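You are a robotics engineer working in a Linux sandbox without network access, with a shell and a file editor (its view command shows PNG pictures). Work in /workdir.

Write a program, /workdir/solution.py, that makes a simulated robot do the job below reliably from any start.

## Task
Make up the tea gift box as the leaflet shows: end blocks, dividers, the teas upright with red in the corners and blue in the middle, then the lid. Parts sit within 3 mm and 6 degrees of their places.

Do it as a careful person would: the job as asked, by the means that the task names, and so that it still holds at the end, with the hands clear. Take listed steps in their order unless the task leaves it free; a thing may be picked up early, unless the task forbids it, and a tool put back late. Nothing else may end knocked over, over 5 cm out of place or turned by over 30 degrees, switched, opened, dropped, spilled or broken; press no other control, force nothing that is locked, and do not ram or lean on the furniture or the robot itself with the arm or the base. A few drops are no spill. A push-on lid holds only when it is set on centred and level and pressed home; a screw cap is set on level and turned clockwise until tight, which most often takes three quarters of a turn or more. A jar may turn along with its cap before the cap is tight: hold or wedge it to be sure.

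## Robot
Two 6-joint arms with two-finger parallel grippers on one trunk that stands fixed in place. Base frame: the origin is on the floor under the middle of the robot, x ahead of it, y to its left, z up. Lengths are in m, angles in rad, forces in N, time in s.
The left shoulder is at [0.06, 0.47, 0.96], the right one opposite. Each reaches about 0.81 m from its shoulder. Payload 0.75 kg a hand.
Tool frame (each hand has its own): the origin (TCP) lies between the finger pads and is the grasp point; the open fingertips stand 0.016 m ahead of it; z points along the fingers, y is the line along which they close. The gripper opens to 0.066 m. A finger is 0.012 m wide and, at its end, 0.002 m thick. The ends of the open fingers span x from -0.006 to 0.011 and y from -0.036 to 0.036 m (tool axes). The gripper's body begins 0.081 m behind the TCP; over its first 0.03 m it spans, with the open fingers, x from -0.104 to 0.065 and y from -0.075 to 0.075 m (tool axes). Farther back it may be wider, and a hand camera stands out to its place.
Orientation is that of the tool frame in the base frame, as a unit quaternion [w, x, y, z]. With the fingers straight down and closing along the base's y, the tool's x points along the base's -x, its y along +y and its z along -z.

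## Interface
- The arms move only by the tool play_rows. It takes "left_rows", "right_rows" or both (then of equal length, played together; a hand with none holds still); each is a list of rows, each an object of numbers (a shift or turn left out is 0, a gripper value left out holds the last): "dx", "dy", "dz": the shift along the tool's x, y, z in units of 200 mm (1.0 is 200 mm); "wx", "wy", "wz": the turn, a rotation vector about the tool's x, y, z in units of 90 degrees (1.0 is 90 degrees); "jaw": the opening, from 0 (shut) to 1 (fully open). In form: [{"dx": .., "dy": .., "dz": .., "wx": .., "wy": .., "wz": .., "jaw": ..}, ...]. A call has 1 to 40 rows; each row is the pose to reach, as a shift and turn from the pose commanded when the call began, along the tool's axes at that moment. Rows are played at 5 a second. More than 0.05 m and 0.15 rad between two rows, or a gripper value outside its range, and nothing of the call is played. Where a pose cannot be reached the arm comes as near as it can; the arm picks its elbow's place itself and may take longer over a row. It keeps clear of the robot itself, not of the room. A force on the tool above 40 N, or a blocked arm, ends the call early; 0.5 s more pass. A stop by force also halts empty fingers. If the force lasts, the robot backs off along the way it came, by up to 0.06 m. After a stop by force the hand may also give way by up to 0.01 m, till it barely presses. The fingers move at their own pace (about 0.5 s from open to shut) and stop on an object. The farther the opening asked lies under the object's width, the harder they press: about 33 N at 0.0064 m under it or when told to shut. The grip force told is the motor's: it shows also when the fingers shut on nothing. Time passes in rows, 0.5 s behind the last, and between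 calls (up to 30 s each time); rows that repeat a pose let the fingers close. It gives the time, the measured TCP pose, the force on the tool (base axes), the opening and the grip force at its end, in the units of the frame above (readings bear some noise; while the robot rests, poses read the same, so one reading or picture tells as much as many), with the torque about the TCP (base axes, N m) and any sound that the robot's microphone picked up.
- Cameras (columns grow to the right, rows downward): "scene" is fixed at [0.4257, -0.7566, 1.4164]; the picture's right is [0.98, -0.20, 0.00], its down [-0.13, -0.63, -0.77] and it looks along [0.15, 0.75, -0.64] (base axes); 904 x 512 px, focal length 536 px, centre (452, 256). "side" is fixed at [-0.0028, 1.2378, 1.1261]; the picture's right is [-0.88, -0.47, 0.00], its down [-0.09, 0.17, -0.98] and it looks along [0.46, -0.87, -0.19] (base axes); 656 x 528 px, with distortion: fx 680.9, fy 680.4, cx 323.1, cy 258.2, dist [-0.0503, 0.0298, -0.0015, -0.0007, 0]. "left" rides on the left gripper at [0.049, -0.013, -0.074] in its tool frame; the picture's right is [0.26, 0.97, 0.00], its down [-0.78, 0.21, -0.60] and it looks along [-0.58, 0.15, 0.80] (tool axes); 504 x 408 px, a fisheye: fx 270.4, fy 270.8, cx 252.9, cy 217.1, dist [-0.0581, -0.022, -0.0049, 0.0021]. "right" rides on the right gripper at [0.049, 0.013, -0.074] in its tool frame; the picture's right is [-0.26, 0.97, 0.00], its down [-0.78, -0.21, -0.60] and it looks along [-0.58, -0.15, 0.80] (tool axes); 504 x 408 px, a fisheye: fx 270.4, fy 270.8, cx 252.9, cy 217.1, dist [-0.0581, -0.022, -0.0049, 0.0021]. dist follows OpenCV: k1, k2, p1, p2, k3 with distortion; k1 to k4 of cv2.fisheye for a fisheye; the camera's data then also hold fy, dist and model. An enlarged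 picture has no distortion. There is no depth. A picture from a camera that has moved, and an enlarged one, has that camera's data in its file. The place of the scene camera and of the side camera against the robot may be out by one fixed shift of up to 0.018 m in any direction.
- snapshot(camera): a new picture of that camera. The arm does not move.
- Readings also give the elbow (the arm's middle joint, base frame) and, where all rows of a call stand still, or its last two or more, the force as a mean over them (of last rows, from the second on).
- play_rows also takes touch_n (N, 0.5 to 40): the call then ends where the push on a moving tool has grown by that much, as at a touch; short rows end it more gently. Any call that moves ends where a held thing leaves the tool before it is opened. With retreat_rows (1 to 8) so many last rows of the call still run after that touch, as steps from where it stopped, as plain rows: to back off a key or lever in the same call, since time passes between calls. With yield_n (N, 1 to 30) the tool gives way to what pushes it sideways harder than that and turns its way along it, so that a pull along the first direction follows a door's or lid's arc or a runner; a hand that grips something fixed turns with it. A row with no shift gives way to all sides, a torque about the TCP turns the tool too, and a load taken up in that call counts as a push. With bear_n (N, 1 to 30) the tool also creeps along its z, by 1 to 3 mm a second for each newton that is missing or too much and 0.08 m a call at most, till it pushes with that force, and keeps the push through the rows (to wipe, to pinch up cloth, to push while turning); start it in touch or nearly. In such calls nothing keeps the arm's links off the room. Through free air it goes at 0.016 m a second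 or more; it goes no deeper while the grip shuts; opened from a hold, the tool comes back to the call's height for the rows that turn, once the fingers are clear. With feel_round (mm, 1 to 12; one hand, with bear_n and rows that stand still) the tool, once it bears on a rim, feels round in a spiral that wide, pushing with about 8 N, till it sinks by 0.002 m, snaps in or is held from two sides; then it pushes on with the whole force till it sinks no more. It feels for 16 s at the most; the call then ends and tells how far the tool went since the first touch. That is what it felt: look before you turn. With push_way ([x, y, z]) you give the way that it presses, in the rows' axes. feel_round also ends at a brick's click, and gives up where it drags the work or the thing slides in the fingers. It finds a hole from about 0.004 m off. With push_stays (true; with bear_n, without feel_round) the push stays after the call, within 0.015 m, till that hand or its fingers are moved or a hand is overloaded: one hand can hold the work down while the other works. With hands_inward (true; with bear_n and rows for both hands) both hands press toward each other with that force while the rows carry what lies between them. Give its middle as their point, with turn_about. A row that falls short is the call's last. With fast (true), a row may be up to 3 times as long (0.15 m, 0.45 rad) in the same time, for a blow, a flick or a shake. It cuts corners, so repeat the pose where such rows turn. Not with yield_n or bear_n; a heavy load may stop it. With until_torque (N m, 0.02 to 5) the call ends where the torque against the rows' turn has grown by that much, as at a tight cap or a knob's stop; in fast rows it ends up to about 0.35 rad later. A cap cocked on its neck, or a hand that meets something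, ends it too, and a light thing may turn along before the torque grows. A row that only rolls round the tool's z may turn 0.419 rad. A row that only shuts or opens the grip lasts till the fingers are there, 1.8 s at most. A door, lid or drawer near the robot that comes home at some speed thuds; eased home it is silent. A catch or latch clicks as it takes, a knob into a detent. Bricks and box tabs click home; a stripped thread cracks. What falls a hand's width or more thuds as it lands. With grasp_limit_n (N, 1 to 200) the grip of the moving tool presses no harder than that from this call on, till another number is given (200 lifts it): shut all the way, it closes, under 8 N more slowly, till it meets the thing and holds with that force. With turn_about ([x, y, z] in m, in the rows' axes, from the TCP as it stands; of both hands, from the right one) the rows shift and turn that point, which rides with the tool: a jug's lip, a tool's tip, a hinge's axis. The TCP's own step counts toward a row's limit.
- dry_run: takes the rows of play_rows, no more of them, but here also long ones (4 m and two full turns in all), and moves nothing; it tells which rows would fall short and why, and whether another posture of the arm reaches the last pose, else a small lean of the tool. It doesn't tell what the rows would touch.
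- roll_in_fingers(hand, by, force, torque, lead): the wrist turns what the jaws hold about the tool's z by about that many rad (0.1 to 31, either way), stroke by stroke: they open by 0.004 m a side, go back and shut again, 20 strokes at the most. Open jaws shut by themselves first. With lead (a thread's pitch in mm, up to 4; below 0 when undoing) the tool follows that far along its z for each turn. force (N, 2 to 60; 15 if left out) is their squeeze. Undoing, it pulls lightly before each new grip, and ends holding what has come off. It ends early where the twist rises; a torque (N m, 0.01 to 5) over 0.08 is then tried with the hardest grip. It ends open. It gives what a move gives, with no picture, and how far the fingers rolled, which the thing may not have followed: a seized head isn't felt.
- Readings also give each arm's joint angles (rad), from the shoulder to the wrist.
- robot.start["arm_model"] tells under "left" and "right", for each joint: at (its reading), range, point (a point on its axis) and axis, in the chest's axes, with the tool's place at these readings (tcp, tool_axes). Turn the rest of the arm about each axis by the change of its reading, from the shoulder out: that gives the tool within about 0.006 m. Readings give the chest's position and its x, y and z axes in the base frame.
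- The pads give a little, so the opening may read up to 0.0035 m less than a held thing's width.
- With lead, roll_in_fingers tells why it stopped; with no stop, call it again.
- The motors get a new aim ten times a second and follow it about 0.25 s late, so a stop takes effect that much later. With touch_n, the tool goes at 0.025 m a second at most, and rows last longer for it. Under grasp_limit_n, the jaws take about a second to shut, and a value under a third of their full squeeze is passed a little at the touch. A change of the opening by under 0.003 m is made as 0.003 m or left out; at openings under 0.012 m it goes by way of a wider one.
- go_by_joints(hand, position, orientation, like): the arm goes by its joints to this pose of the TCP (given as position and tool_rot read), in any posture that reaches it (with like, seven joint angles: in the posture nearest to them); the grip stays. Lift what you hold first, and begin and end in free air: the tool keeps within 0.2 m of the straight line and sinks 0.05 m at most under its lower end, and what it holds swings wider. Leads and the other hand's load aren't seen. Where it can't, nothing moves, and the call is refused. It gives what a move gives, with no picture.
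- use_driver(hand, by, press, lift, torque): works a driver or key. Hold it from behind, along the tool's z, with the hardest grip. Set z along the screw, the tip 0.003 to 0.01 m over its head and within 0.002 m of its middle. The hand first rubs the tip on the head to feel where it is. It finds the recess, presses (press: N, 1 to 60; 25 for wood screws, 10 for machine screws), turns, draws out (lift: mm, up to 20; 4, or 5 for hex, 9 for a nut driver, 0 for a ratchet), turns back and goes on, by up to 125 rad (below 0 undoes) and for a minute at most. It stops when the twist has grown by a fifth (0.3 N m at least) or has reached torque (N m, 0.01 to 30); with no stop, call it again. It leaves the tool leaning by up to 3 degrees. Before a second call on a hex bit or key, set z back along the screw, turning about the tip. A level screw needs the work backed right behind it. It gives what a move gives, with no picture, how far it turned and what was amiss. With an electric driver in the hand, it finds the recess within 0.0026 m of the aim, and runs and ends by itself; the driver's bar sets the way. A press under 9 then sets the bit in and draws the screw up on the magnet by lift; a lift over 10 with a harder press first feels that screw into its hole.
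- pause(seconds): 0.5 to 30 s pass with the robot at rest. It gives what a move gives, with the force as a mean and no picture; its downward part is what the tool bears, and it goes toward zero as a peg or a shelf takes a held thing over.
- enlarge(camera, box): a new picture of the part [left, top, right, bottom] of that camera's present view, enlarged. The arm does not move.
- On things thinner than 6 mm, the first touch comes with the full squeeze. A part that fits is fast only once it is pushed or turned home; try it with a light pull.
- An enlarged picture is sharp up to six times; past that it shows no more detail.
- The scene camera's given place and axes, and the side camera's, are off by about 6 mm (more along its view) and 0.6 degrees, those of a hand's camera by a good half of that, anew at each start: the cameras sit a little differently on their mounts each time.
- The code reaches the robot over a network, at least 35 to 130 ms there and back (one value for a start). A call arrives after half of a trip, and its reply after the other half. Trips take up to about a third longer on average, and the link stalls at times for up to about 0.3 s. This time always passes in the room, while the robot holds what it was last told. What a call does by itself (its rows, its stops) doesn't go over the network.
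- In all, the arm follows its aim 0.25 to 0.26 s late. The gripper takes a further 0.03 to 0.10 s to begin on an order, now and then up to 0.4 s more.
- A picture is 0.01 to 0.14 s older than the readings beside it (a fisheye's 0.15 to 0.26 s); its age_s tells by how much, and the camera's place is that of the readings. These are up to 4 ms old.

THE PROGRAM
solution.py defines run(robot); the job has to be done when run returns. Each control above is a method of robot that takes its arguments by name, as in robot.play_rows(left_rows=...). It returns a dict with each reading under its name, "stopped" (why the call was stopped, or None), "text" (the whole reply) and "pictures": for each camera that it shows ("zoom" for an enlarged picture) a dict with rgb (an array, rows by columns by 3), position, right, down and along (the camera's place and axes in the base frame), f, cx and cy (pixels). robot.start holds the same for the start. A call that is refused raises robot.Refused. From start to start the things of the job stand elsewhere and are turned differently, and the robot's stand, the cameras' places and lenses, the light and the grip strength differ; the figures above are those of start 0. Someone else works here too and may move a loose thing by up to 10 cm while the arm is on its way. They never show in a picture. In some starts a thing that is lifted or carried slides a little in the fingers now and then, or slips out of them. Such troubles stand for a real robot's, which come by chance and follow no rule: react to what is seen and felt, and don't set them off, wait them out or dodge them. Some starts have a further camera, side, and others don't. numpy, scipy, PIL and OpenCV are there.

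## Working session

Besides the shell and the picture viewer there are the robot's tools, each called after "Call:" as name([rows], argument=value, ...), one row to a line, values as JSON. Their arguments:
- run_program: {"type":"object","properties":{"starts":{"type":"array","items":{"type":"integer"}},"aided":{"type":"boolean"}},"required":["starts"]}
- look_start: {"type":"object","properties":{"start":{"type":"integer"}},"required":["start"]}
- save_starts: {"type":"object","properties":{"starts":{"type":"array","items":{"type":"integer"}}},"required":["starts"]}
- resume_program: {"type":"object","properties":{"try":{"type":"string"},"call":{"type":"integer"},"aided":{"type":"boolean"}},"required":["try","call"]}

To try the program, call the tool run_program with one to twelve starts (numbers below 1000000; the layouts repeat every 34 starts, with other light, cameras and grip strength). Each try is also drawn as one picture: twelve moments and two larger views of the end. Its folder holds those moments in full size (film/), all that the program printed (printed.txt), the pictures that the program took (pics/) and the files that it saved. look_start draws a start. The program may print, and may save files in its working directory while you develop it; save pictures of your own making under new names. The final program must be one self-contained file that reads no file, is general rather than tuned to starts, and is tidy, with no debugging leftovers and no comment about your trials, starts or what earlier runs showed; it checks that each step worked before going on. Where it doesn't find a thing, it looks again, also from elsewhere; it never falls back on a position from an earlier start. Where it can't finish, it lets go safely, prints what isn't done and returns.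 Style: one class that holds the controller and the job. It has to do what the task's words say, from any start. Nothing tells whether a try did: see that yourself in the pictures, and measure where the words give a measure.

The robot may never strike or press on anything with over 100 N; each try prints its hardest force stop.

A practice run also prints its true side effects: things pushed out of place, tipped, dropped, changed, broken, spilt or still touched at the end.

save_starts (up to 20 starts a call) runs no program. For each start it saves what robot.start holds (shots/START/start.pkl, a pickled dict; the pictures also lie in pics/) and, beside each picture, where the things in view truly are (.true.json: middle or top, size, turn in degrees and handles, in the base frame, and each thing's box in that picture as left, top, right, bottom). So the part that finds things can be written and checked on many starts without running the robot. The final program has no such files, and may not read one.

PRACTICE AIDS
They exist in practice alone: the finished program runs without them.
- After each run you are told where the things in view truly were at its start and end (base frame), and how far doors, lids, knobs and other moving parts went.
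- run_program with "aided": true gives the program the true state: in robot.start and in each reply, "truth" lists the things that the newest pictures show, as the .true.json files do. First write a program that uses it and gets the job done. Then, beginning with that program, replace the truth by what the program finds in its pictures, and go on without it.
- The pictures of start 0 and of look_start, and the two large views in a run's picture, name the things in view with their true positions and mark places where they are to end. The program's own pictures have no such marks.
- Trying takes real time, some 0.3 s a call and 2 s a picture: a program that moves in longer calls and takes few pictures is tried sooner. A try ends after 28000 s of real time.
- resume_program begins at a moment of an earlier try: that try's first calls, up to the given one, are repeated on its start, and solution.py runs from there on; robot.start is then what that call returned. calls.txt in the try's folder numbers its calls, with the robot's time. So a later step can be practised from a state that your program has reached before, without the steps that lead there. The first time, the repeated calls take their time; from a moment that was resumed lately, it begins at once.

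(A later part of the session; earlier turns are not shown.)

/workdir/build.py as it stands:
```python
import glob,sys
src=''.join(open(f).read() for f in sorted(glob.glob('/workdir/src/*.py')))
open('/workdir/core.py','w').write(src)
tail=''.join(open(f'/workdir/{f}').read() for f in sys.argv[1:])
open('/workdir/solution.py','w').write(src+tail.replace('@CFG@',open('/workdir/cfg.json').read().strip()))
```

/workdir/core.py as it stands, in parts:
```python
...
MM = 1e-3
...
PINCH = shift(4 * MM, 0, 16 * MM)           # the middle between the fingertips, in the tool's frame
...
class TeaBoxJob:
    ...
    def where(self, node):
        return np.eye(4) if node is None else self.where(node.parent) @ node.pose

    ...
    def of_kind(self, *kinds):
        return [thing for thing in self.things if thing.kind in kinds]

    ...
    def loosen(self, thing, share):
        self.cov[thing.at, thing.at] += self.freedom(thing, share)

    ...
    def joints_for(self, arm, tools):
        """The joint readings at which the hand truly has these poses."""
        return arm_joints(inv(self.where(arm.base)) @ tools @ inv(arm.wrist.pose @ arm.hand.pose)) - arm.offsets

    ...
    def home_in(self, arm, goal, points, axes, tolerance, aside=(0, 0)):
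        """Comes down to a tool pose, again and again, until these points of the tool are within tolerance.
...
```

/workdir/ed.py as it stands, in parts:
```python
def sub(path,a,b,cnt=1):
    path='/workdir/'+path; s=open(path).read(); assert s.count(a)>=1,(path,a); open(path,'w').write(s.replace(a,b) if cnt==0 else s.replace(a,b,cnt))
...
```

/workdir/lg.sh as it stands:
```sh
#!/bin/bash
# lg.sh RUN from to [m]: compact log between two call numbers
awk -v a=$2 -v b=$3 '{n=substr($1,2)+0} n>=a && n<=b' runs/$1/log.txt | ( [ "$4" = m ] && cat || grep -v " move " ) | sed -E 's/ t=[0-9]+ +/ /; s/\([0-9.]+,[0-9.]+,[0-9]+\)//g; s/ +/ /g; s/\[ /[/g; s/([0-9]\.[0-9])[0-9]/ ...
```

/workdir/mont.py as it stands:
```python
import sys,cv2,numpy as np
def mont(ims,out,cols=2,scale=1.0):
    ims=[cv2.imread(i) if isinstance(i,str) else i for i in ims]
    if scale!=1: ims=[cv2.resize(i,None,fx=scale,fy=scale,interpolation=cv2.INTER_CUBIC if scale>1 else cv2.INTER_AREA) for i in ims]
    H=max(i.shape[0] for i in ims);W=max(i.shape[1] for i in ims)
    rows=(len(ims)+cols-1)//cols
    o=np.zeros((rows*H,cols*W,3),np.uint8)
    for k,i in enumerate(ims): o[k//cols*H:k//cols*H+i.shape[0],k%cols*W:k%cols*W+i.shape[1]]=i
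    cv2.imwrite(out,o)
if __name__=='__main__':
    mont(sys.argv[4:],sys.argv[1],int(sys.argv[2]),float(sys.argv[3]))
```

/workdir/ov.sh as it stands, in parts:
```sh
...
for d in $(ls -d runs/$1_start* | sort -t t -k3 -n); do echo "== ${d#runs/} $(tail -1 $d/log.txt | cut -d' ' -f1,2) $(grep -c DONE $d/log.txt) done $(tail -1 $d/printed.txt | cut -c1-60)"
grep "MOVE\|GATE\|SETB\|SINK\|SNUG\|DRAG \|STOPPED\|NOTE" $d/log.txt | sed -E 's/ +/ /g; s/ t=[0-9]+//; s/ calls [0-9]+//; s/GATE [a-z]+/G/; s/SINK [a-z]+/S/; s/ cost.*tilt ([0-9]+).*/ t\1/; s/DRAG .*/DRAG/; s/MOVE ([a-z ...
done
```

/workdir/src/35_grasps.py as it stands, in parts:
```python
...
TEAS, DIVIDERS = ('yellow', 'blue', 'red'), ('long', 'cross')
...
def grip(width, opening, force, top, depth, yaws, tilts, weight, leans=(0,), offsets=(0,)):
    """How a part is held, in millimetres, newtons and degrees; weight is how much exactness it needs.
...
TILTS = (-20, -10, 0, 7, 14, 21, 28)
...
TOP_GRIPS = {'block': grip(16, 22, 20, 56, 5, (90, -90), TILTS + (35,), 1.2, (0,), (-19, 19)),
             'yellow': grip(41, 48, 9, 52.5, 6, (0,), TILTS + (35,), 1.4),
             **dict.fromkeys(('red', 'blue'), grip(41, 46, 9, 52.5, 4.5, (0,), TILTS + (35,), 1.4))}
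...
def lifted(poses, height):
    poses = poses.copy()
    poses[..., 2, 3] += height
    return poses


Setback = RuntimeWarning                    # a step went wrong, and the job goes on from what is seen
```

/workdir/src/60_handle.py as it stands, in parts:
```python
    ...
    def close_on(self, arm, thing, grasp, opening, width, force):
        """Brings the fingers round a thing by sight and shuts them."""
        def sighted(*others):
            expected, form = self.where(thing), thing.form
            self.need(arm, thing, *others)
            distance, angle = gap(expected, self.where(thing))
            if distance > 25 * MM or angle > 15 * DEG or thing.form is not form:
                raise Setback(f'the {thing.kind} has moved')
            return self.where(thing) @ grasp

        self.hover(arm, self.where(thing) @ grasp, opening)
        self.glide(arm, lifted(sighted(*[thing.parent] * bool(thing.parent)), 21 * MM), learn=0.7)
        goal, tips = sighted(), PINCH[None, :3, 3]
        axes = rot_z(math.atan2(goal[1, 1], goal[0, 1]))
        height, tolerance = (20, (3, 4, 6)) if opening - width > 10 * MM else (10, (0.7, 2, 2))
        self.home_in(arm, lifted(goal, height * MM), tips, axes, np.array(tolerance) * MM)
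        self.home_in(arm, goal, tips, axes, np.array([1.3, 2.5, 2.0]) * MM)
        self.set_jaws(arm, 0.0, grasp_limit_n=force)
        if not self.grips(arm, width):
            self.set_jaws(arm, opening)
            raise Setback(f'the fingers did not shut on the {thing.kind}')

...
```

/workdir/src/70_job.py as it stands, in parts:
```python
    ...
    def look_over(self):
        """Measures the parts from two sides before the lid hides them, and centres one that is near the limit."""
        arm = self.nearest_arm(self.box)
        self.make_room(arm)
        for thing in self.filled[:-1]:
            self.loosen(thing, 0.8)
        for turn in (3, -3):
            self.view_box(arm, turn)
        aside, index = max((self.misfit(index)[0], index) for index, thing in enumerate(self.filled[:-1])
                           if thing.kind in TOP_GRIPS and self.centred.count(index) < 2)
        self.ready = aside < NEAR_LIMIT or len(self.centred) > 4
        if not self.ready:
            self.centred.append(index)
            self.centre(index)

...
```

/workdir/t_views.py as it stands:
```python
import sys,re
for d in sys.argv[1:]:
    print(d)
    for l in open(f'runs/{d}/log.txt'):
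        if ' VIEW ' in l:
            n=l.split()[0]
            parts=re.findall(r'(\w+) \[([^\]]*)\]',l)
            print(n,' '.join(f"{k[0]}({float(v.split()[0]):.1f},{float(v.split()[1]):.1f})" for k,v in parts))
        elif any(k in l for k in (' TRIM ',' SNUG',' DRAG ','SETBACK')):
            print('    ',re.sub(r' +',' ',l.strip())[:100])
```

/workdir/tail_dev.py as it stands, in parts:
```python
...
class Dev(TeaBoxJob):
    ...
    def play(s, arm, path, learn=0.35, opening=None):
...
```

```bash
cd /workdir && python t_views.py 044_start158; W=220 ./lg.sh 044_start158 1062 1150 m
```

```text
044_start158
#1068 b(-0.8,-0.6) b(1.2,0.8) l(0.3,-0.2) l(0.5,-0.5) c(0.8,0.2) c(0.3,-0.1) b(-1.8,1.6) y(-3.5,1.8) y(-1.7,0.2) y(-2.3,1.9) y(-1.3,0.8) r(0.8,0.5) r(0.8,-1.2) r(-0.7,-0.7) r(-1.5,-0.3)
#1072 b(-0.9,-0.6) b(1.2,0.7) l(0.3,-0.2) l(0.5,-0.5) c(0.8,0.2) c(0.3,-0.1) b(-1.9,1.5) y(-3.6,2.0) y(-1.9,0.1) y(-2.3,1.8) y(-1.3,1.0) r(0.4,1.1) r(0.8,-1.4) r(-0.9,-0.9) r(-1.7,-0.9)
     #1094 t=1092 TRIM yellow 8 [-4.02 1.46] [0.33 0.16 1.3 ]
#1100 b(-1.5,-0.7) b(1.5,0.5) l(0.3,-0.2) l(0.5,-0.5) c(0.8,0.2) c(0.3,-0.1) b(-1.9,2.0) y(-0.1,-0.0) y(-2.2,0.2) y(-2.5,2.0) y(-1.5,0.9) r(1.4,1.1) r(0.5,-2.3) r(-1.0,-1.0) r(-2.0,-0.7)
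#1104 b(-1.5,-0.9) b(1.5,0.3) l(0.3,-0.2) l(0.5,-0.5) c(0.8,0.2) c(0.3,-0.1) b(-1.9,1.8) y(-0.5,0.0) y(-2.2,0.1) y(-2.4,1.9) y(-1.5,1.0) r(1.3,1.1) r(0.6,-2.3) r(-0.9,-1.1) r(-2.0,-1.3)
     #1129 t=1137 TRIM yellow 8 [-1.45 -2.08] [0.43 0.11 2.16]
#1136 b(-1.2,-0.4) b(1.8,0.4) l(0.3,-0.2) l(0.5,-0.5) c(0.8,0.2) c(0.3,-0.1) b(-1.5,2.1) y(-0.6,0.2) y(-2.0,0.6) y(-1.5,-0.1) y(-1.5,1.5) r(1.2,1.2) r(0.2,-2.1) r(-0.9,-0.1) r(-2.1,-0.4)
#1140 b(-1.4,-0.8) b(1.6,0.6) l(0.3,-0.2) l(0.5,-0.5) c(0.8,0.2) c(0.3,-0.1) b(-1.8,1.9) y(-0.9,-0.1) y(-2.3,0.3) y(-1.4,-0.5) y(-1.7,1.3) r(0.9,0.9) r(0.2,-2.4) r(-1.0,-0.4) r(-2.2,-1.5)
     #1162 t=1178 TRIM blue 8 [-2.91 -1.95] [-0.49 -0.5 2.36]
#1168 b(-1.5,-0.6) b(2.0,1.2) l(0.3,-0.2) l(0.5,-0.5) c(0.8,0.2) c(0.3,-0.1) b(-1.3,0.2) y(-0.9,0.3) y(-2.5,0.6) y(-1.7,-0.5) y(-1.7,1.4) r(1.4,1.3) r(-0.5,-2.1) r(-1.4,-0.4) r(-2.5,-1.0)
#1172 b(-1.6,-1.0) b(1.7,1.2) l(0.3,-0.2) l(0.5,-0.5) c(0.8,0.2) c(0.3,-0.1) b(-1.4,0.4) y(-1.1,0.1) y(-2.7,0.3) y(-1.8,-0.9) y(-1.7,1.4) r(1.2,1.3) r(-0.4,-2.3) r(-1.5,-0.6) r(-2.5,-2.0)
     #1186 t=1212 TRIM red 0 [0.06 0.35] [0.06 0.35 6.78]
#1192 b(-0.7,-0.9) b(1.5,0.8) l(0.3,-0.2) l(0.5,-0.5) c(0.8,0.2) c(0.3,-0.1) b(-1.1,0.1) y(-0.4,0.4) y(-2.1,0.2) y(-1.7,-0.5) y(-1.1,1.3) r(1.7,1.2) r(0.0,-1.7) r(-1.3,-0.5) r(-1.1,0.5)
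#1196 b(-0.8,-0.8) b(1.2,1.0) l(0.3,-0.2) l(0.5,-0.5) c(0.8,0.2) c(0.3,-0.1) b(-1.3,0.2) y(-0.5,0.0) y(-2.8,0.7) y(-1.6,-0.8) y(-1.4,1.2) r(1.3,1.1) r(-0.1,-1.8) r(-1.1,-0.7) r(-1.6,0.4)
     #1215 t=1249 SETBACK the fingers did not shut on the yellow
#1220 b(-1.2,0.2) b(1.1,0.8) l(0.3,-0.2) l(0.5,-0.5) c(0.8,0.2) c(0.3,-0.1) b(-1.2,0.2) y(-0.7,0.1) y(0.2,-1.9) y(-0.1,-0.7) y(-0.6,0.0) r(0.8,0.7) r(-0.2,-1.6) r(-1.7,-0.3) r(1.8,1.1)
#1224 b(-1.6,-0.6) b(1.5,1.0) l(0.3,-0.2) l(0.5,-0.5) c(0.8,0.2) c(0.3,-0.1) b(-1.6,0.2) y(-1.1,-0.1) y(-0.2,-2.4) y(-0.0,-1.1) y(-0.9,-0.6) r(0.4,0.9) r(-0.2,-1.8) r(1.7,-0.7) r(1.8,0.4)
#1265 b(-0.8,-0.3) b(0.3,1.3) l(0.3,-0.2) l(0.5,-0.5) c(0.8,0.2) c(0.3,-0.1) b(-1.4,-0.9) y(0.4,-0.7) y(1.0,-2.6) y(0.7,-0.3) y(-0.1,-1.6) r(0.8,-0.6) r(1.7,-1.8) r(2.5,-0.5) r(2.5,0.4) l(-0.6,0.4)
#1064 STEP 15
#1065 move r 27 L0.2 miss [-0.2 1.2 0.7] F [-2.2, -3.6, 2.0] 
#1068 eye E: box blo yel red 
#1068 look r box** blo blo blu yel yel yel yel red red red red 
#1068 VIEW blo [-0.8 -0.6 1. 0.3 0.5 0.1] | blo [1.2 0.8 1. -0.6 0.3 -0.2] | lon [0.3 -0.2 0.9 0.3 0.1 -0. ] | lon [0.5 -0.5 1. 0.9 -0.7 -0.2] | cro [0.8 0.2 1.6 0.4 1.2 0.1] | cro [0.3 -0.1 1.6 -0.3 0.4 0.1] | blu [-1.8
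#1069 move r 35 L0.2 miss [-0.2 0.5 0.2] F [-5.8, -8.4, -0.1] 
#1072 eye E: box blo yel red 
#1072 look r box blo* blo blu yel yel yel yel red red red red 
#1072 VIEW blo [-0.9 -0.6 0.8 0.5 0.7 0.2] | blo [1.2 0.7 1.2 -0.4 0.2 -0.1] | lon [0.3 -0.2 0.9 0.3 0.1 -0. ] | lon [0.5 -0.5 1. 0.9 -0.7 -0.2] | cro [0.8 0.2 1.6 0.4 1.2 0.1] | cro [0.3 -0.1 1.6 -0.3 0.4 0.1] | blu [-1
#1072 NOTE centre yellow 7 [-4.0 0.5]
#1072 NOTE top grip right tilt 14 closing [-0.3 0.9]
#1073 move r 25 L0.2 miss [-0.4 0.3 -0.8] F [-13.6, -18.4, -0.9] 
#1076 eye E: box 
#1076 look r yel box? blo blu yel 
#1077 move r 1 L0.7 miss [0.7 0.4 1.5 ] F [3.3, 3.9, 4.7] 
#1079 look r yel blo blu 
#1080 move r 1 L0.6 miss [-0.0 0.0 0.2] F [1.7, 2.7, 4.9] 
#1081 move r 1 L0.6 miss [-1. 0.2 1.1] F [-3.9, -6.5, 5.5] 
#1082 jaws r 0 -> 39.8 8.2
#1083 move r 1 L0.3 miss [-0.2 -0.4 -1.7 ] F [1.6, 1.4, -8.2] 
#1086 eye E: box | H [0.5 -0. 1.0 0. -0.2 -0.2]
#1086 look r yel blo blu yel | H [1.0 0.0 0.1 0.3 -0.3 -0.3]
#1087 move r 1 L0.6 miss [-1.3 -1.3 -2.3] F [-13.2, -17.1, 1.5] 
#1090 eye E: box | H [1.0 0.0 0.1 0.3 -0.3 -0.3]
#1090 look r yel blo blu yel | H [1.0 0.0 0.0 0.3 -0.2 -0.3]
#1091 move r 1 L0.6 miss [0.0 -0. -1.8] F [-13.4, -18.5, 1.3] 
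#1094 eye E: box | H [1.0 0.0 0.0 0.3 -0.2 -0.3]
#1094 look r yel blo blu yel | H [1.0 0.0 0.0 0.3 -0.2 -0.3]
#1094 TRIM yellow 8 [-4.0 1.4] [0.3 0.1 1.3 ]
#1095 jaws r 48 -> 47.6 0.1
#1096 move r 2 L0.3 miss [0.7 1.3 0.7] F [0.9, 1.6, -8.7] 
#1096 STEP 15
#1097 move r 12 L0.2 miss [1.8 -0.9 1.9] F [13.0, 18.5, 0.3] 
#1100 eye E: box blo yel red 
#1100 look r box** blo* blo blu yel yel yel yel red red red red 
#1100 VIEW blo [-1.5 -0.7 1. 0.3 0.7 -0. ] | blo [1.5 0.5 1.1 -0.4 0.3 -0.4] | lon [0.3 -0.2 0.9 0.3 0.1 -0. ] | lon [0.5 -0.5 1. 0.9 -0.7 -0.2] | cro [0.8 0.2 1.6 0.4 1.2 0.1] | cro [0.3 -0.1 1.6 -0.3 0.4 0.1] | blu [-1
#1101 move r 35 L0.2 miss [-0.3 1.9 0.8] F [-2.2, -2.1, 2.1] 
#1104 eye E: box blo yel red 
#1104 look r box blo?* blo blu yel yel yel yel red red red red 
#1104 VIEW blo [-1.5 -0.9 1.2 0.3 0.6 0.1] | blo [1.5 0.3 1.3 -0.4 0.1 -0.1] | lon [0.3 -0.2 0.9 0.3 0.1 -0. ] | lon [0.5 -0.5 1. 0.9 -0.7 -0.2] | cro [0.8 0.2 1.6 0.4 1.2 0.1] | cro [0.3 -0.1 1.6 -0.3 0.4 0.1] | blu [-1
#1104 NOTE centre yellow 9 [-2.6 -1.4]
#1104 NOTE top grip left tilt 28 closing [0.3 0.9]
#1105 move r 18 L0.2 miss [1.9 -0.0 1.8] F [8.4, -5.5, 1.0] 
#1106 move l 18 L0.2 miss [-3.2 -2.5 0.2] F [-5.3, 7.7, 4.0] 
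#1109 eye E: box yel 
#1109 look l yel box blo? red yel 
#1110 move l 1 L0.7 miss [-1.5 -0.3 -0.5] F [1.4, -2.0, 4.7] 
#1112 look l yel blo? box red 
#1113 move l 1 L0.6 miss [1.1 2.4 -1.1] F [-0.6, 0.1, 4.7] 
#1114 move l 1 L0.3 miss [-2.4 -0.4 -2.2] F [-0.4, 0.5, -8.2] 
#1115 move l 1 L0.6 miss [0.7 -0.0 0.3] F [1.9, -2.6, 4.1] 
#1116 move l 1 L0.6 miss [-1.8 0.4 -0.9] F [-1.3, 1.1, 4.1] 
#1117 jaws l 0 -> 39.4 8.3
#1118 move l 1 L0.3 miss [-0.9 -0.3 -0.9] F [7.0, -11.7, -7.5] 
#1121 eye E: box yel | H [2.6 -0.1 0.5 -0.2 0.2 0.3]
#1121 look l yel box blo red | H [2.6 -0.2 0.0 0.8 1.1 -0.2]
#1122 move l 1 L0.6 miss [-0.9 1. -1.0] F [-7.4, 10.7, 2.7] 
#1125 eye E: box yel | H [2.6 -0.2 -0. 0.8 1.0 -0.2]
#1125 look l yel box blo red | H [2.7 -0.1 -0.0 0.8 1.6 -0.2]
#1126 move l 1 L0.6 miss [0.3 0.2 -0.6] F [-6.7, 10.2, 3.1] 
#1129 eye E: box yel?* | H [2.7 -0.1 -0.0 0.8 1.6 -0.2]
#1129 look l yel box blo? red yel | H [2.7 -0.1 -0.0 0.8 1.5 -0.2]
#1129 TRIM yellow 8 [-1.4 -2.0] [0.4 0.1 2.1]
#1130 jaws l 48 -> 47.6 0.0
#1131 move l 1 L0.3 miss [0.2 -0.4 -0.4 ] F [-0.5, 0.6, -8.3] 
#1131 STEP 15
#1132 move l 18 L0.2 miss [2.9 -0.2 2.9] F [8.8, 5.2, 2.0] 
#1133 move r 19 L0.2 miss [-4.4 -0.5 1.1 ] F [-9.8, -13.2, 0.2] 
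#1136 eye E: box blo yel red 
#1136 look r box?** blo blo blu yel yel yel yel red red red red 
#1136 VIEW blo [-1.2 -0.4 0.9 0.1 0.3 -0.1] | blo [1.8 0.4 1. -0.3 0.4 -0.6] | lon [0.3 -0.2 0.9 0.3 0.1 -0. ] | lon [0.5 -0.5 1. 0.9 -0.7 -0.2] | cro [0.8 0.2 1.6 0.4 1.2 0.1] | cro [0.3 -0.1 1.6 -0.3 0.4 0.1] | blu [-1
#1137 move r 35 L0.2 miss [0.4 -0.3 -0.4] F [-11.1, -15.7, -2.3] 
#1140 eye E: box blo yel red 
#1140 look r box blo?* blo blu yel yel yel yel red red red red rac? 
#1140 VIEW blo [-1.4 -0.8 1.2 0.1 0.2 -0. ] | blo [1.6 0.6 1.3 -0.3 0.3 -0.3] | lon [0.3 -0.2 0.9 0.3 0.1 -0. ] | lon [0.5 -0.5 1. 0.9 -0.7 -0.2] | cro [0.8 0.2 1.6 0.4 1.2 0.1] | cro [0.3 -0.1 1.6 -0.3 0.4 0.1] | blu [-
#1140 NOTE centre blue 6 [-1.9 -1.8]
#1140 NOTE top grip right tilt 28 closing [-1. 0.0]
#1141 move r 9 L0.2 miss [0.4 1.6 1.2] F [2.7, 1.8, 5.0] 
#1144 eye E: box 
#1144 look r blu blo yel blo 
#1145 move r 1 L0.7 miss [0.6 0.2 1.5] F [2.2, 2.7, 5.4] 
#1147 look r blu blo yel 
#1148 move r 1 L0.6 miss [0.4 -0.0 0.9] F [2.1, 1.8, 5.2] 
#1149 move r 1 L0.6 miss [0.5 -0.2 0.0] F [1.3, 2.0, 3.9] 
#1150 jaws r 0 -> 40.1 9.2
```

```bash
cd /workdir && cat t_w.py; python t_w.py 044_start158 1068 1072; W=200 ./lg.sh 044_start158 1172 1270 m | grep -v VIEW | cut -c1-150
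```

```text
from dev import *
ims=[]
for p in sys.argv[2:]:
    job,d=load(f'runs/{sys.argv[1]}/st/look{int(p):04d}.pkl')
    arm=job.eye if d['arm']=='scene' else [a for a in job.arms if a.name==d['arm']][0]
    view=view_of(d['picture'],arm.gains) if arm is job.eye else job.enter(arm,d['picture'])
    im=bgr(d['picture']); ims.append(wire(job,arm,view,im.copy(),(0,0,255)))
cv2.imwrite('v/one.png',np.hstack([cv2.resize(i,None,fx=640/i.shape[0],fy=640/i.shape[0]) for i in ims]))
#1172 eye E: box blo yel red 
#1172 look r box blo?* blo blu yel yel yel yel red red red red rac? 
#1172 NOTE centre red 14 [-2.4 -1.9]
#1172 NOTE top grip right tilt 7 closing [0. 1.]
#1173 move r 30 L0.2 miss [1.4 -0.4 -0.2] F [-1.9, -2.4, 2.9] 
#1176 eye E: box 
#1176 look r red box blo yel 
#1177 move r 1 L0.7 miss [-0.6 -1.1 0.4] F [-7.2, -13.1, 2.2] 
#1179 look r red blo box 
#1180 move r 1 L0.6 miss [-0.3 0.8 -0.0] F [1.6, 1.7, 4.3] 
#1181 move r 1 L0.6 miss [-0.9 0.7 0. ] F [2.1, 3.2, 4.0] 
#1182 jaws r 0 -> 40.1 8.1
#1183 move r 1 L0.3 miss [0.6 0.3 0.2] F [0.3, -0.2, -8.1] 
#1186 eye E: box | H [1.1 0. 1.4 0. -0.0 0. ]
#1186 look r red box blo yel | H [1.3 -0.1 -0.0 0.3 0.5 -0.0]
#1186 TRIM red 0 [0.0 0.3] [0.0 0.3 6.7]
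#1187 jaws r 46 -> 45.9 0.0
#1188 move r 2 L0.3 miss [0.1 0.2 1.1] F [-0.5, -0.1, -6.8] 
#1188 STEP 15
#1189 move r 7 L0.2 miss [2.1 0.3 -0.2] F [-0.4, -0.5, -6.4] 
#1192 eye E: box blo yel red 
#1192 look r box? blo blo blu yel yel yel yel red red red red 
#1193 move r 35 L0.2 miss [0.8 0.5 6.7] F [2.5, 5.7, -2.3] 
#1196 eye E: box blo yel red 
#1196 look r box blo* blo blu yel yel yel yel red red red red rac 
#1196 NOTE centre yellow 8 [-2.8 -0.3]
#1196 NOTE top grip right tilt 14 closing [-0.7 0.7]
#1197 move r 22 L0.2 miss [-0.2 0.2 -2.3] F [2.3, 3.1, 3.9] 
#1200 eye E: box 
#1200 look r yel box blo red 
#1201 move r 1 L0.7 miss [-0.1 -0.7 -0.7] F [-0.4, -2.0, 3.6] 
#1203 look r yel blo box 
#1204 move r 1 L0.6 miss [0.0 0.1 1.4] F [0.8, 2.4, 4.6] 
#1205 move r 1 L0.6 miss [5.4 0.5 9.4] F [0.3, -1.5, 14.1] 
#1206 move r 1 L0.3 miss [-0.4 1.5 0.2] F [-6.6, -11.2, 4.7] 
#1207 move r 1 L0.6 miss [5.4 1.3 9.4] F [3.4, 1.1, 18.8] 
#1208 move r 1 L0.3 miss [0.5 2.3 -0.2 ] F [-5.9, -10.1, 7.7] 
#1209 move r 1 L0.6 miss [5.6 1.9 9.4] F [3.3, 2.5, 20.8] 
#1210 move r 1 L0.3 miss [-1.3 2.8 -0.2 ] F [-6.4, -10.2, 8.1] 
#1211 move r 1 L0.6 miss [5.5 2.4 9.2] F [5.0, 4.2, 22.3] 
#1212 move r 1 L0.3 miss [-5.2 1.5 0.3] F [8.3, 15.4, -1.1] 
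#1213 move r 1 L0.6 miss [3.4 0.5 9.3] F [2.3, 1.1, 24.5] 
#1214 jaws r 0 -> 0.0 3.2
#1215 jaws r 48 -> 47.6 0.1
#1215 SETBACK the fingers did not shut on the yellow
#1215 STEP 15
#1216 move r 1 L0.3 miss [-5.3 -1.2 -6.8] F [0.0, 1.2, -7.0] 
#1217 move r 15 L0.2 miss [-4.0 0.6 -4.8] F [-0.7, 0.2, -7.7] 
#1220 eye E: box blo yel* red 
#1220 look r box?** blo blo blu yel yel yel yel red red red?* red* 
#1221 move r 35 L0.2 miss [-2.4 1.7 -0.3] F [6.6, 10.3, -4.6] 
#1224 eye E: box blo yel red 
#1224 look r box blo* blo blu yel yel yel yel red red red* red 
#1224 STEP 15
#1224 MOVE lid left place 15 cost 0.8 tilt 21 [0.6 0.4]
#1225 move r 18 L0.2 miss [-1.4 2.6 -2.7] F [9.9, -4.6, 2.5] 
#1226 move l 17 L0.2 miss [-0.7 -0.2 -1.0] F [-9.5, 13.7, -0.3] 
#1229 eye E: box blo blo blu yel yel yel yel red red red red 
#1229 look l box** blo blo blu yel yel yel yel red red red red 
#1230 move l 2 L0.3 miss [-0.6 -0.4 1.2] F [1.6, -1.8, 4.4] 
#1233 eye E: box blo blo blu yel yel yel yel red red red red 
#1233 look l box** blo blo blu yel yel yel yel red red red red 
#1234 move l 11 L0.2 miss [1.1 3.0 2.0] F [1.9, -0.6, -5.2] 
#1236 look l lid 
#1237 move l 1 L0.7 miss [0.9 1.6 1.0] F [1.5, -0.3, 3.4] 
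#1239 look l lid 
#1240 move l 1 L0.6 miss [-0.3 -0.0 -0.0] F [3.4, -0.1, 4.2] 
#1241 jaws l 0 -> 22.4 33.1
#1242 move l 4 L0.3 miss [-2.1 -0.2 -3.2] F [1.3, 0.2, -9.1] 
#1244 look l lid | H [0.6 -0.1 0.7 -0.1 0.7 -0.1] S [-178.9 -450.4 50.1 0.4 0.3 72.9]
#1245 move l 11 L0.2 miss [-3.5 2.2 -2.5] F [-7.5, 10.7, 0.4] 
#1246 move l 1 L0.3 miss [-1.0 0.0 -2.8] F [-9.5, 14.3, -0.8] 
#1249 eye E: box lid | H [0.6 -0.1 0.7 -0.2 0.8 -0.1] S [1.8 -0.7 49.9 -2.9 1.6 -0.0]
#1249 look l lid | H [0.7 -0.1 0.7 -0.1 0.4 -0.0] S [1.9 -0.8 49.9 -3.1 1.5 0.0]
#1250 move l 1 L0.3 miss [-0.3 0.0 -1.6] F [11.3, -17.4, -4.1] 
#1251 move l 1 L0.6 miss [0.0 0.3 -1.1] F [1.1, -1.6, 3.5] 
#1252 move l 32 L0 miss [-5.9 -3.5 -2.2] F [1.7, -4.6, 3.1] 
#1255 eye E: box lid | H [0.8 -0.1 0.7 -0.2 1.2 0.1] S [0.1 -0.6 3.7 0.4 0.3 -0.7]
#1255 look l lid | H [0.7 -0.1 0.6 -0.1 0.7 0.1] S [0.1 -0.8 3.6 0.2 0.2 -0.6]
#1256 move l 2 L0 miss [0.9 -0.8 4.7] F [-7.0, 9.2, 6.3] 
#1259 eye E: box lid | H [0.1 -0.1 0.6 -0.2 0.6 0.1] S [-0.2 0.1 0.8 0.6 0.0 0.0]
#1259 look l lid | H [0.6 -0.1 0.5 -0.4 0.5 0.2] S [-0.2 0.2 0.9 0.6 -0.0 0.0]
#1259 SINK lid 23 ok
#1259 GATE lid ok
#1260 jaws l 35 -> 34.7 0.0
#1261 move l 2 L0.3 miss [-0.5 0.7 0.4] F [1.3, -0.4, -8.2] 
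#1262 move l 5 L0.2 miss [0.4 -0.9 3.4] F [0.5, 0.0, -6.5] 
#1265 eye E: box lid 
#1265 look l lid 
#1265 DONE lid [-0.6 0.4 0.2 0.6 -0.1 -0. ]
#1266 move l 17 L0.2 miss [-0.8 1.6 1.8] F [7.9, 5.6, 0.8] 
```

View /workdir/v/one.png

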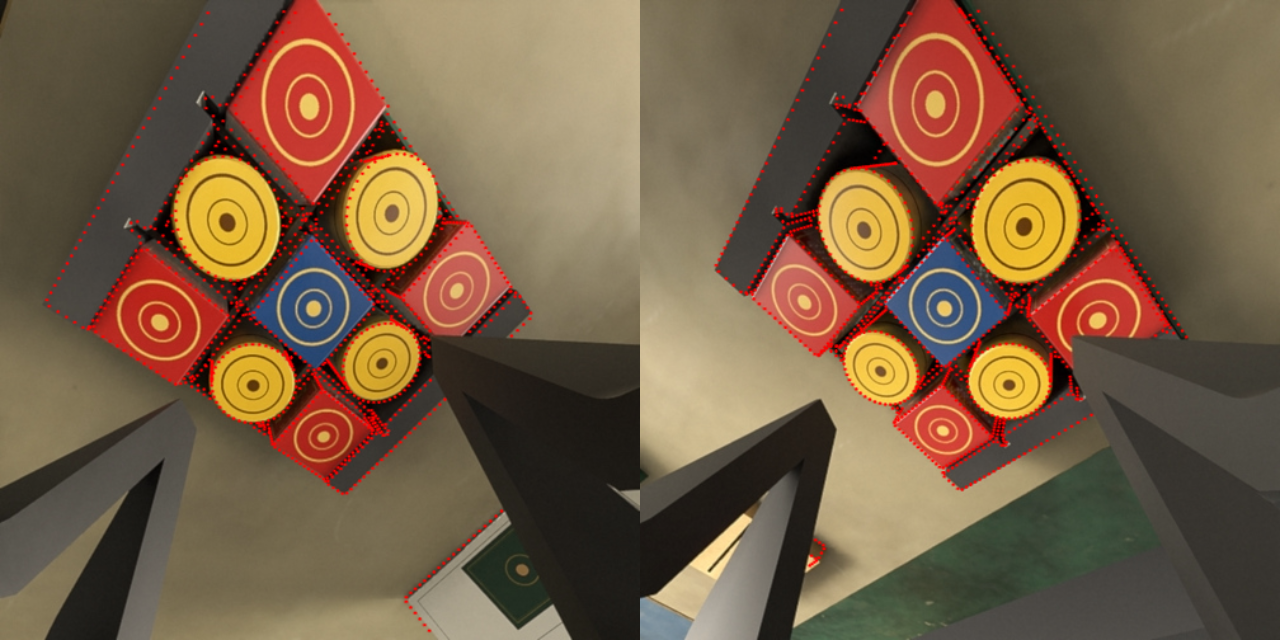

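```bash
cd /workdir && for s in 148 149 158; do grep "MOVE yellow\|TRIM yellow\|DONE yellow" runs/042_start$s/log.txt | sed -E 's/ +/ /g' | cut -c1-130; echo; done; W=150 ./lg.sh 042_start148 650 689 m | grep -v "eye\|VIEW"
```

```text
#570 t=721 MOVE yellow right place 10 cost 0.2 tilt 7 [ 0.46 -0.23]
#615 t=756 TRIM yellow 0 [ 0.33 -0.1 ] [ 0.33 -0.1 0.61]
#622 t=762 DONE yellow [-0.06 -0.17 0.77 -0.29 -0.21 -0. ]
#622 t=762 MOVE yellow left place 8 cost 1.5 tilt 21 [0.36 0.07]
#682 t=813 TRIM yellow 16 [-1.4 -0.88] [0.57 0.17 7.57]
#688 t=817 DONE yellow [ 1.71 0.03 1.08 0.21 0.55 -0. ]
#688 t=817 MOVE yellow right place 9 cost 1.9 tilt 28 [ 0.67 -0.31]
#742 t=866 TRIM yellow 12 [1.01 1.84] [-0.57 0.52 4.59]
#749 t=872 DONE yellow [ 0.12 0.04 0.14 -0.12 0.5 -0. ]
#785 t=928 MOVE yellow right place 7 cost 2.4 tilt 14 [ 0.39 -0.28]
#828 t=963 TRIM yellow 0 [ 0.18 -0.65] [ 0.18 -0.65 0.68]
#835 t=970 DONE yellow [-0.2 -0.55 0.56 0.26 0.06 -0. ]

#374 t=465 MOVE yellow right place None cost 3.8 tilt 7 [ 0.4 -0.09]
#395 t=508 MOVE yellow right place None cost 3.8 tilt 7 [ 0.38 -0.07]
#417 t=537 DONE yellow [ 0.36 -0.28]
#417 t=537 MOVE yellow left place None cost 4.1 tilt 7 [0.36 0.01]
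#441 t=567 DONE yellow [0.45 0.27]
#520 t=648 MOVE yellow right place 10 cost 0.0 tilt 7 [ 0.36 -0.28]
#569 t=689 TRIM yellow 8 [-0.25 -0.77] [ 0.12 -0.07 2.22]
#575 t=694 DONE yellow [ 0.18 -0.33 0.51 0.14 -0.1 0. ]
#575 t=694 MOVE yellow right place 7 cost 0.2 tilt 7 [ 0.43 -0.23]
#621 t=733 TRIM yellow 4 [-0.46 -0.69] [-0.07 -0.66 0.76]
#628 t=739 DONE yellow [ 2.21 0.7 0.6 -0.04 -0.12 0. ]
#628 t=739 MOVE yellow left place 8 cost 0.4 tilt 14 [0.45 0.27]
#649 t=774 MOVE yellow left place 8 cost 0.4 tilt 14 [0.46 0.28]
#691 t=809 TRIM yellow 0 [ 0.16 -0.35] [ 0.16 -0.35 0.48]
#697 t=814 DONE yellow [ 0.03 -0.48 0.57 0.04 0.32 0. ]
#697 t=814 MOVE yellow right place 9 cost 0.7 tilt 14 [ 0.49 -0.16]
#757 t=868 TRIM yellow 12 [ 0.74 -0.76] [0.31 0.08 1.01]
#764 t=874 DONE yellow [ 0.47 -0.54 -0.29 0.29 0.03 0. ]

#617 t=685 MOVE yellow right place 10 cost 0.3 tilt 14 [ 0.46 -0.38]
#662 t=725 TRIM yellow 0 [-0.08 -0.61] [-0.08 -0.61 0.51]
#669 t=731 DONE yellow [-0.83 -0.24 0.35 0.25 0.34 -0. ]
#669 t=731 MOVE yellow right place 8 cost 0.7 tilt 14 [ 0.51 -0.2 ]
#706 t=761 TRIM yellow 0 [-0.6 0.18] [-0.6 0.18 10.95]
#712 t=766 DONE yellow [-0.77 0.73 0.06 0.01 -0.07 0. ]
#712 t=766 MOVE yellow right place 9 cost 1.6 tilt 28 [ 0.6 -0.23]
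#757 t=803 TRIM yellow 0 [-0.32 0.42] [-0.32 0.42 4.28]
#764 t=809 DONE yellow [-0.27 0.89 0.33 0.19 0.45 -0. ]
#764 t=809 MOVE yellow right place 7 cost 1.6 tilt 21 [ 0.4 -0.29]
#833 t=862 TRIM yellow 24 [ 1.28 -0.49] [-0.73 0.58 1.61]
#840 t=868 DONE yellow [-1.82 1.82 0.34 -0.4 -0.45 -0. ]

#650 move l 1 L0.3 miss [-0.2 -0.0 -1.6 ] F [15.1, -18.8, -4.6] 
#653 look l yel box blo cro | H [1.3 -0.2 2.8 -0.1 0.8 -0.1] S [0.0 -0.3 46.4 -0.1 -0.1 0.0]
#654 move l 1 L0.6 miss [-0.2 0.6 -1.5] F [-2.0, 3.0, 3.7] 
#655 move l 1 L0 miss [0.3 -0.7 1.2] F [1.6, -1.4, 3.7] 
#658 look l yel box blo cro | H [0.7 -0.1 3.4 -0.1 -0.1 -0.0] S [-1.8 -0.2 31.2 -0.0 1.2 0.1]
#658 GATE yellow 40 ok calls 9
#659 move l 4 L0 miss [0.0 -0.0 0.5] F [1.2, -0.3, 3.5] 
#662 look l yel box blo cro | H [0.6 -0.0 3.4 -0.1 -0.3 0.0] S [-0.4 0.4 17.5 0.1 0.4 0.5]
#663 move l 4 L0 miss [-1.1 -0.7 0.4] F [1.9, -2.8, 4.7] 
#666 look l yel box blo cro | H [0.5 -0.0 3.5 -0.1 -0.3 -0.1] S [-0.8 -0.9 4.5 0.1 0.2 -0.3 ]
#666 SINK yellow 9 ok
#667 move l 1 L0.6 miss [-1.0 -0.6 -0.4] F [2.6, -3.6, 4.5] 
#670 look l yel box blo cro | H [0.4 -0.0 3.7 -0.1 -0.5 -0.3] S [-0.8 -1.1 3.5 0.2 0.3 -0.5 ]
#671 move l 1 L0.6 miss [-1.6 -0.4 -2.2] F [3.4, -5.3, 1.6] 
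#674 look l yel box blo cro? lon | H [0.5 -0.0 3.6 -0.1 -0.6 -0.5] S [-0.6 -1.3 2.1 -0.2 0.1 0.1]
#675 move l 1 L0.6 miss [-0.0 0.6 -0.4] F [0.4, -1.3, -9.4] 
#678 look l yel box blo cro | H [0.5 -0.0 3.6 -0.1 -0.5 -0.4] S [0.7 0.9 6.2 0.4 0.2 0.0]
#679 move l 1 L0.6 miss [0.9 -0.8 2.2 ] F [8.8, -11.9, -6.6] 
#682 look l yel box blo cro | H [0.4 -0.0 3.7 -0.1 -0.5 -0.4] S [1.1 0.1 7.5 -0.0 -0.0 -0.0]
#682 TRIM yellow 16 [-1.4 -0.8] [0.5 0.1 7.5]
#683 jaws l 48 -> 47.6 0.1
#684 move l 2 L0.3 miss [0.3 -0.4 1.3] F [4.7, -5.1, -7.5] 
#685 move l 4 L0.2 miss [1.7 -0.9 1.3] F [13.0, -16.5, -4.8] 
#688 look l box** blo blo lon lon cro cro blu yel yel 
#688 DONE yellow [1.7 0.0 1.0 0.2 0.5 -0. ]
#688 STEP 9
#688 MOVE yellow right place 9 cost 1.9 tilt 28 [0.6 -0.3]
#689 move l 17 L0.2 miss [1.0 -0.2 2.3] F [8.5, 4.6, 1.0] 
```

```bash
cd /workdir && cat t_first.py t_det.py dev.py | head -120
```

```text
from dev import *
rows=[]
for run in sys.argv[1:]:
  for l in open(f'true{run}.txt'):
    v=[float(x) for x in l.split()]
    s,b,yaw,p=int(v[0]),np.array(v[1:3]),v[3]*DEG,np.array(v[4:]).reshape(-1,2)
    steps=sorted(glob.glob(f'runs/{run}_start{s}/st/step*.pkl'))
    end,_=load(f'runs/{run}_start{s}/st/end.pkl')
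    if abs(wrap(yaw-yaw_of(end.box.pose)))>1.5: yaw+=math.pi
    q=(p-b)@rot_z(yaw)[:2,:2]
    first={};last={}
    for f in steps:
        j,_=load(f)
        for i in range(6,15):
            t=j.filled[i]
            if t:
                n=np.round(t.pose[:2,3]/PITCH)*47; e=t.pose[:2,3]/MM-n
                first.setdefault(i,(e,np.sqrt(np.diag(j.cov[t.at,t.at]))[:3]/MM)); last[i]=(e,n,t.kind,t.pose[2,3]/MM-4)
            else: first.pop(i,None)
    for i in first:
        e,n,k,z=last[i]; t=q[np.linalg.norm(q-n,axis=1).argmin()]-n
        rows.append((int(run),s,TEAS.index(k),*n,*t,*first[i][0],*e,*first[i][1],z))
R=np.array(rows); np.save('v/first.npy',R)
for k,name in enumerate(TEAS):
    r=R[R[:,2]==k]; T,F,L=r[:,5:7].ravel(),r[:,7:9].ravel(),r[:,9:11].ravel()
    print(name,len(r),'rms true %.2f first %.2f last %.2f'%(T.std(),F.std(),L.std()),'slope T~F %.2f res %.2f | T~L %.2f res %.2f | L~F %.2f res %.2f'%((T@F)/(F@F),(T-F*(T@F)/(F@F)).std(),(T@L)/(L@L),(T-L*(T@L)/(L@L)).std(),(L@F)/(F@F),(L-F*(L@F)/(F@F)).std()),'sigma',r[:,11:14].mean(0),'z',r[:,14].mean())
for r in R[np.linalg.norm(R[:,5:7],axis=1)>2.35]: print(int(r[0]),int(r[1]),TEAS[int(r[2])],r[3:5],'true',r[5:7].round(1),'first',r[7:9].round(1),'last',r[9:11].round(1))
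for th in (1.3,1.5,1.8): print(th,[(np.linalg.norm(R[R[:,2]==k][:,7:9],axis=1)>th).mean().round(2) for k in range(3)])
from dev import *
run=sys.argv[1]; which=[int(a) for a in sys.argv[2:]]
for l in open(f'true{run}.txt'):
    v=[float(x) for x in l.split()]
    s,b,yaw,p=int(v[0]),np.array(v[1:3]),v[3]*DEG,np.array(v[4:]).reshape(-1,2)
    if s not in which: continue
    steps=sorted(glob.glob(f'runs/{run}_start{s}/st/step*.pkl'))
    job,_=load(steps[-1]); end,_=load(f'runs/{run}_start{s}/st/end.pkl')
    if abs(wrap(yaw-yaw_of(end.box.pose)))>1.5: yaw+=math.pi
    q=(p-b)@rot_z(yaw)[:2,:2]
    print(s)
    for i,(k,P) in enumerate(PLACES[:15]):
        n=P[:2,3]/MM; t=q[np.linalg.norm(q-n,axis=1).argmin()]-n; e=job.filled[i].pose[:2,3]/MM-n
        print('  ',k,n.round(0),t.round(1),e.round(1))
import os
os.environ['OMP_NUM_THREADS']='1'; os.environ['OPENBLAS_NUM_THREADS']='1'
import pickle,sys,time,json,glob,copy
_src=''.join(open(f).read() for f in sorted(glob.glob('/workdir/src/*.py')))
open('/workdir/core.py','w').write(_src)
exec(compile(_src,'/workdir/core.py','exec'))
cv2.setNumThreads(1)
from mont import mont
np.set_printoptions(precision=2,suppress=True,linewidth=200)
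U6=np.array([MM]*3+[DEG]*3)
def kind_of(i,t):
    n=t['name']
    return {'tea gift box':'box','grooved end block':'block','long divider':'long','cross divider':'cross','tea tube':'yellow'}.get(n) or ('blue' if i==11 else 'red')
def true_things(truth): return [(kind_of(i,t),flat(*t['centre'][:2],(t['yaw']+180*('block' in t['name']))*DEG,t['foot_top_z'][0]-.74)) for i,t in enumerate(truth)]
def draw(im,m,col=None,txt=None):
    pass
    if txt: p=m.samples.pixel.mean(0); cv2.putText(im,txt,(int(p[0])-25,int(p[1])),0,.42,(0,0,0),3); cv2.putText(im,txt,(int(p[0])-25,int(p[1])),0,.42,(255,255,0),1)
class Refused(Exception): pass
sys.modules['__main__'].Refused=Refused
def load(path):
    TeaBoxJob.eye=None
    d=pickle.load(open(path,'rb')); job=TeaBoxJob.__new__(TeaBoxJob); vars(job).update(d['state']); job.robot=None; job.troubles=(Setback,)
    for t in job.things: t.form=FULL_RACK if t.kind=='rack' and len(t.form.solids)>1 else SHAPES[t.kind] if not getattr(t.form,'upright',None) else ON_END if t.form.high[2]>0.1 else LYING[t.kind]
    if 'jpg' in d.get('picture',{}): d['picture']['rgb']=cv2.imdecode(d['picture']['jpg'],1)
    return job,d
def bgr(p): return np.ascontiguousarray(p['rgb'][...,::-1])
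def wire(job,arm,view,im,col=(0,255,255)):
    back=inv(job.camera(arm))
    for t in job.things:
        if t.lost: continue
        s=visible_edges(view,(t.form,back@job.where(t)),job.scene(arm,[t]))
        for p in s.pixel: cv2.circle(im,(int(p[0]*16),int(p[1]*16)),10,col,-1,cv2.LINE_AA,4)
    return im
```

```bash
cd /workdir && cat > /tmp/e.py <<'EOF'
from ed import *
sub('src/35_grasps.py', "'yellow': grip(41, 48, 9, 52.5, 6, (0,), TILTS + (35,), 1.4),", "'yellow': grip(41, 46, 9, 52.5, 4.5, (0, 11), TILTS + (35,), 1.4),")
sub('src/60_handle.py', """        height, tolerance = (20, (3, 4, 6)) if opening - width > 10 * MM else (10, (0.7, 2, 2))
        self.home_in(arm, lifted(goal, height * MM), tips, axes, np.array(tolerance) * MM)
        self.home_in(arm, goal, tips, axes, np.array([1.3, 2.5, 2.0]) * MM)
""", """        if opening - width > 10 * MM:
            self.home_in(arm, lifted(goal, 20 * MM), tips, axes, np.array([3, 4, 6]) * MM)
            self.home_in(arm, goal, tips, axes, np.array([1.3, 2.5, 2.0]) * MM)
        else:
            self.home_in(arm, lifted(goal, 10 * MM), tips, axes, np.array([0.7, 1.0, 2.0]) * MM)
            self.play(arm, self.joints_for(arm, goal)[None], learn=0)
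            if ((self.where(arm.hand) - goal) @ PINCH)[2, 3] > 2.8 * MM:
                raise Setback(f'the fingers find no room beside the {thing.kind}')
""")
sub('src/70_job.py', """        for thing in self.filled[:-1]:
            self.loosen(thing, 0.8)
""", """        for thing in self.of_kind(*TEAS):
            self.loosen(thing, 0.3)
""")
EOF
PYTHONPATH=. python /tmp/e.py && echo '{}' > cfg.json && python build.py tail.py tail_dev.py && python -c "import solution"
```

```text
(no output)
```

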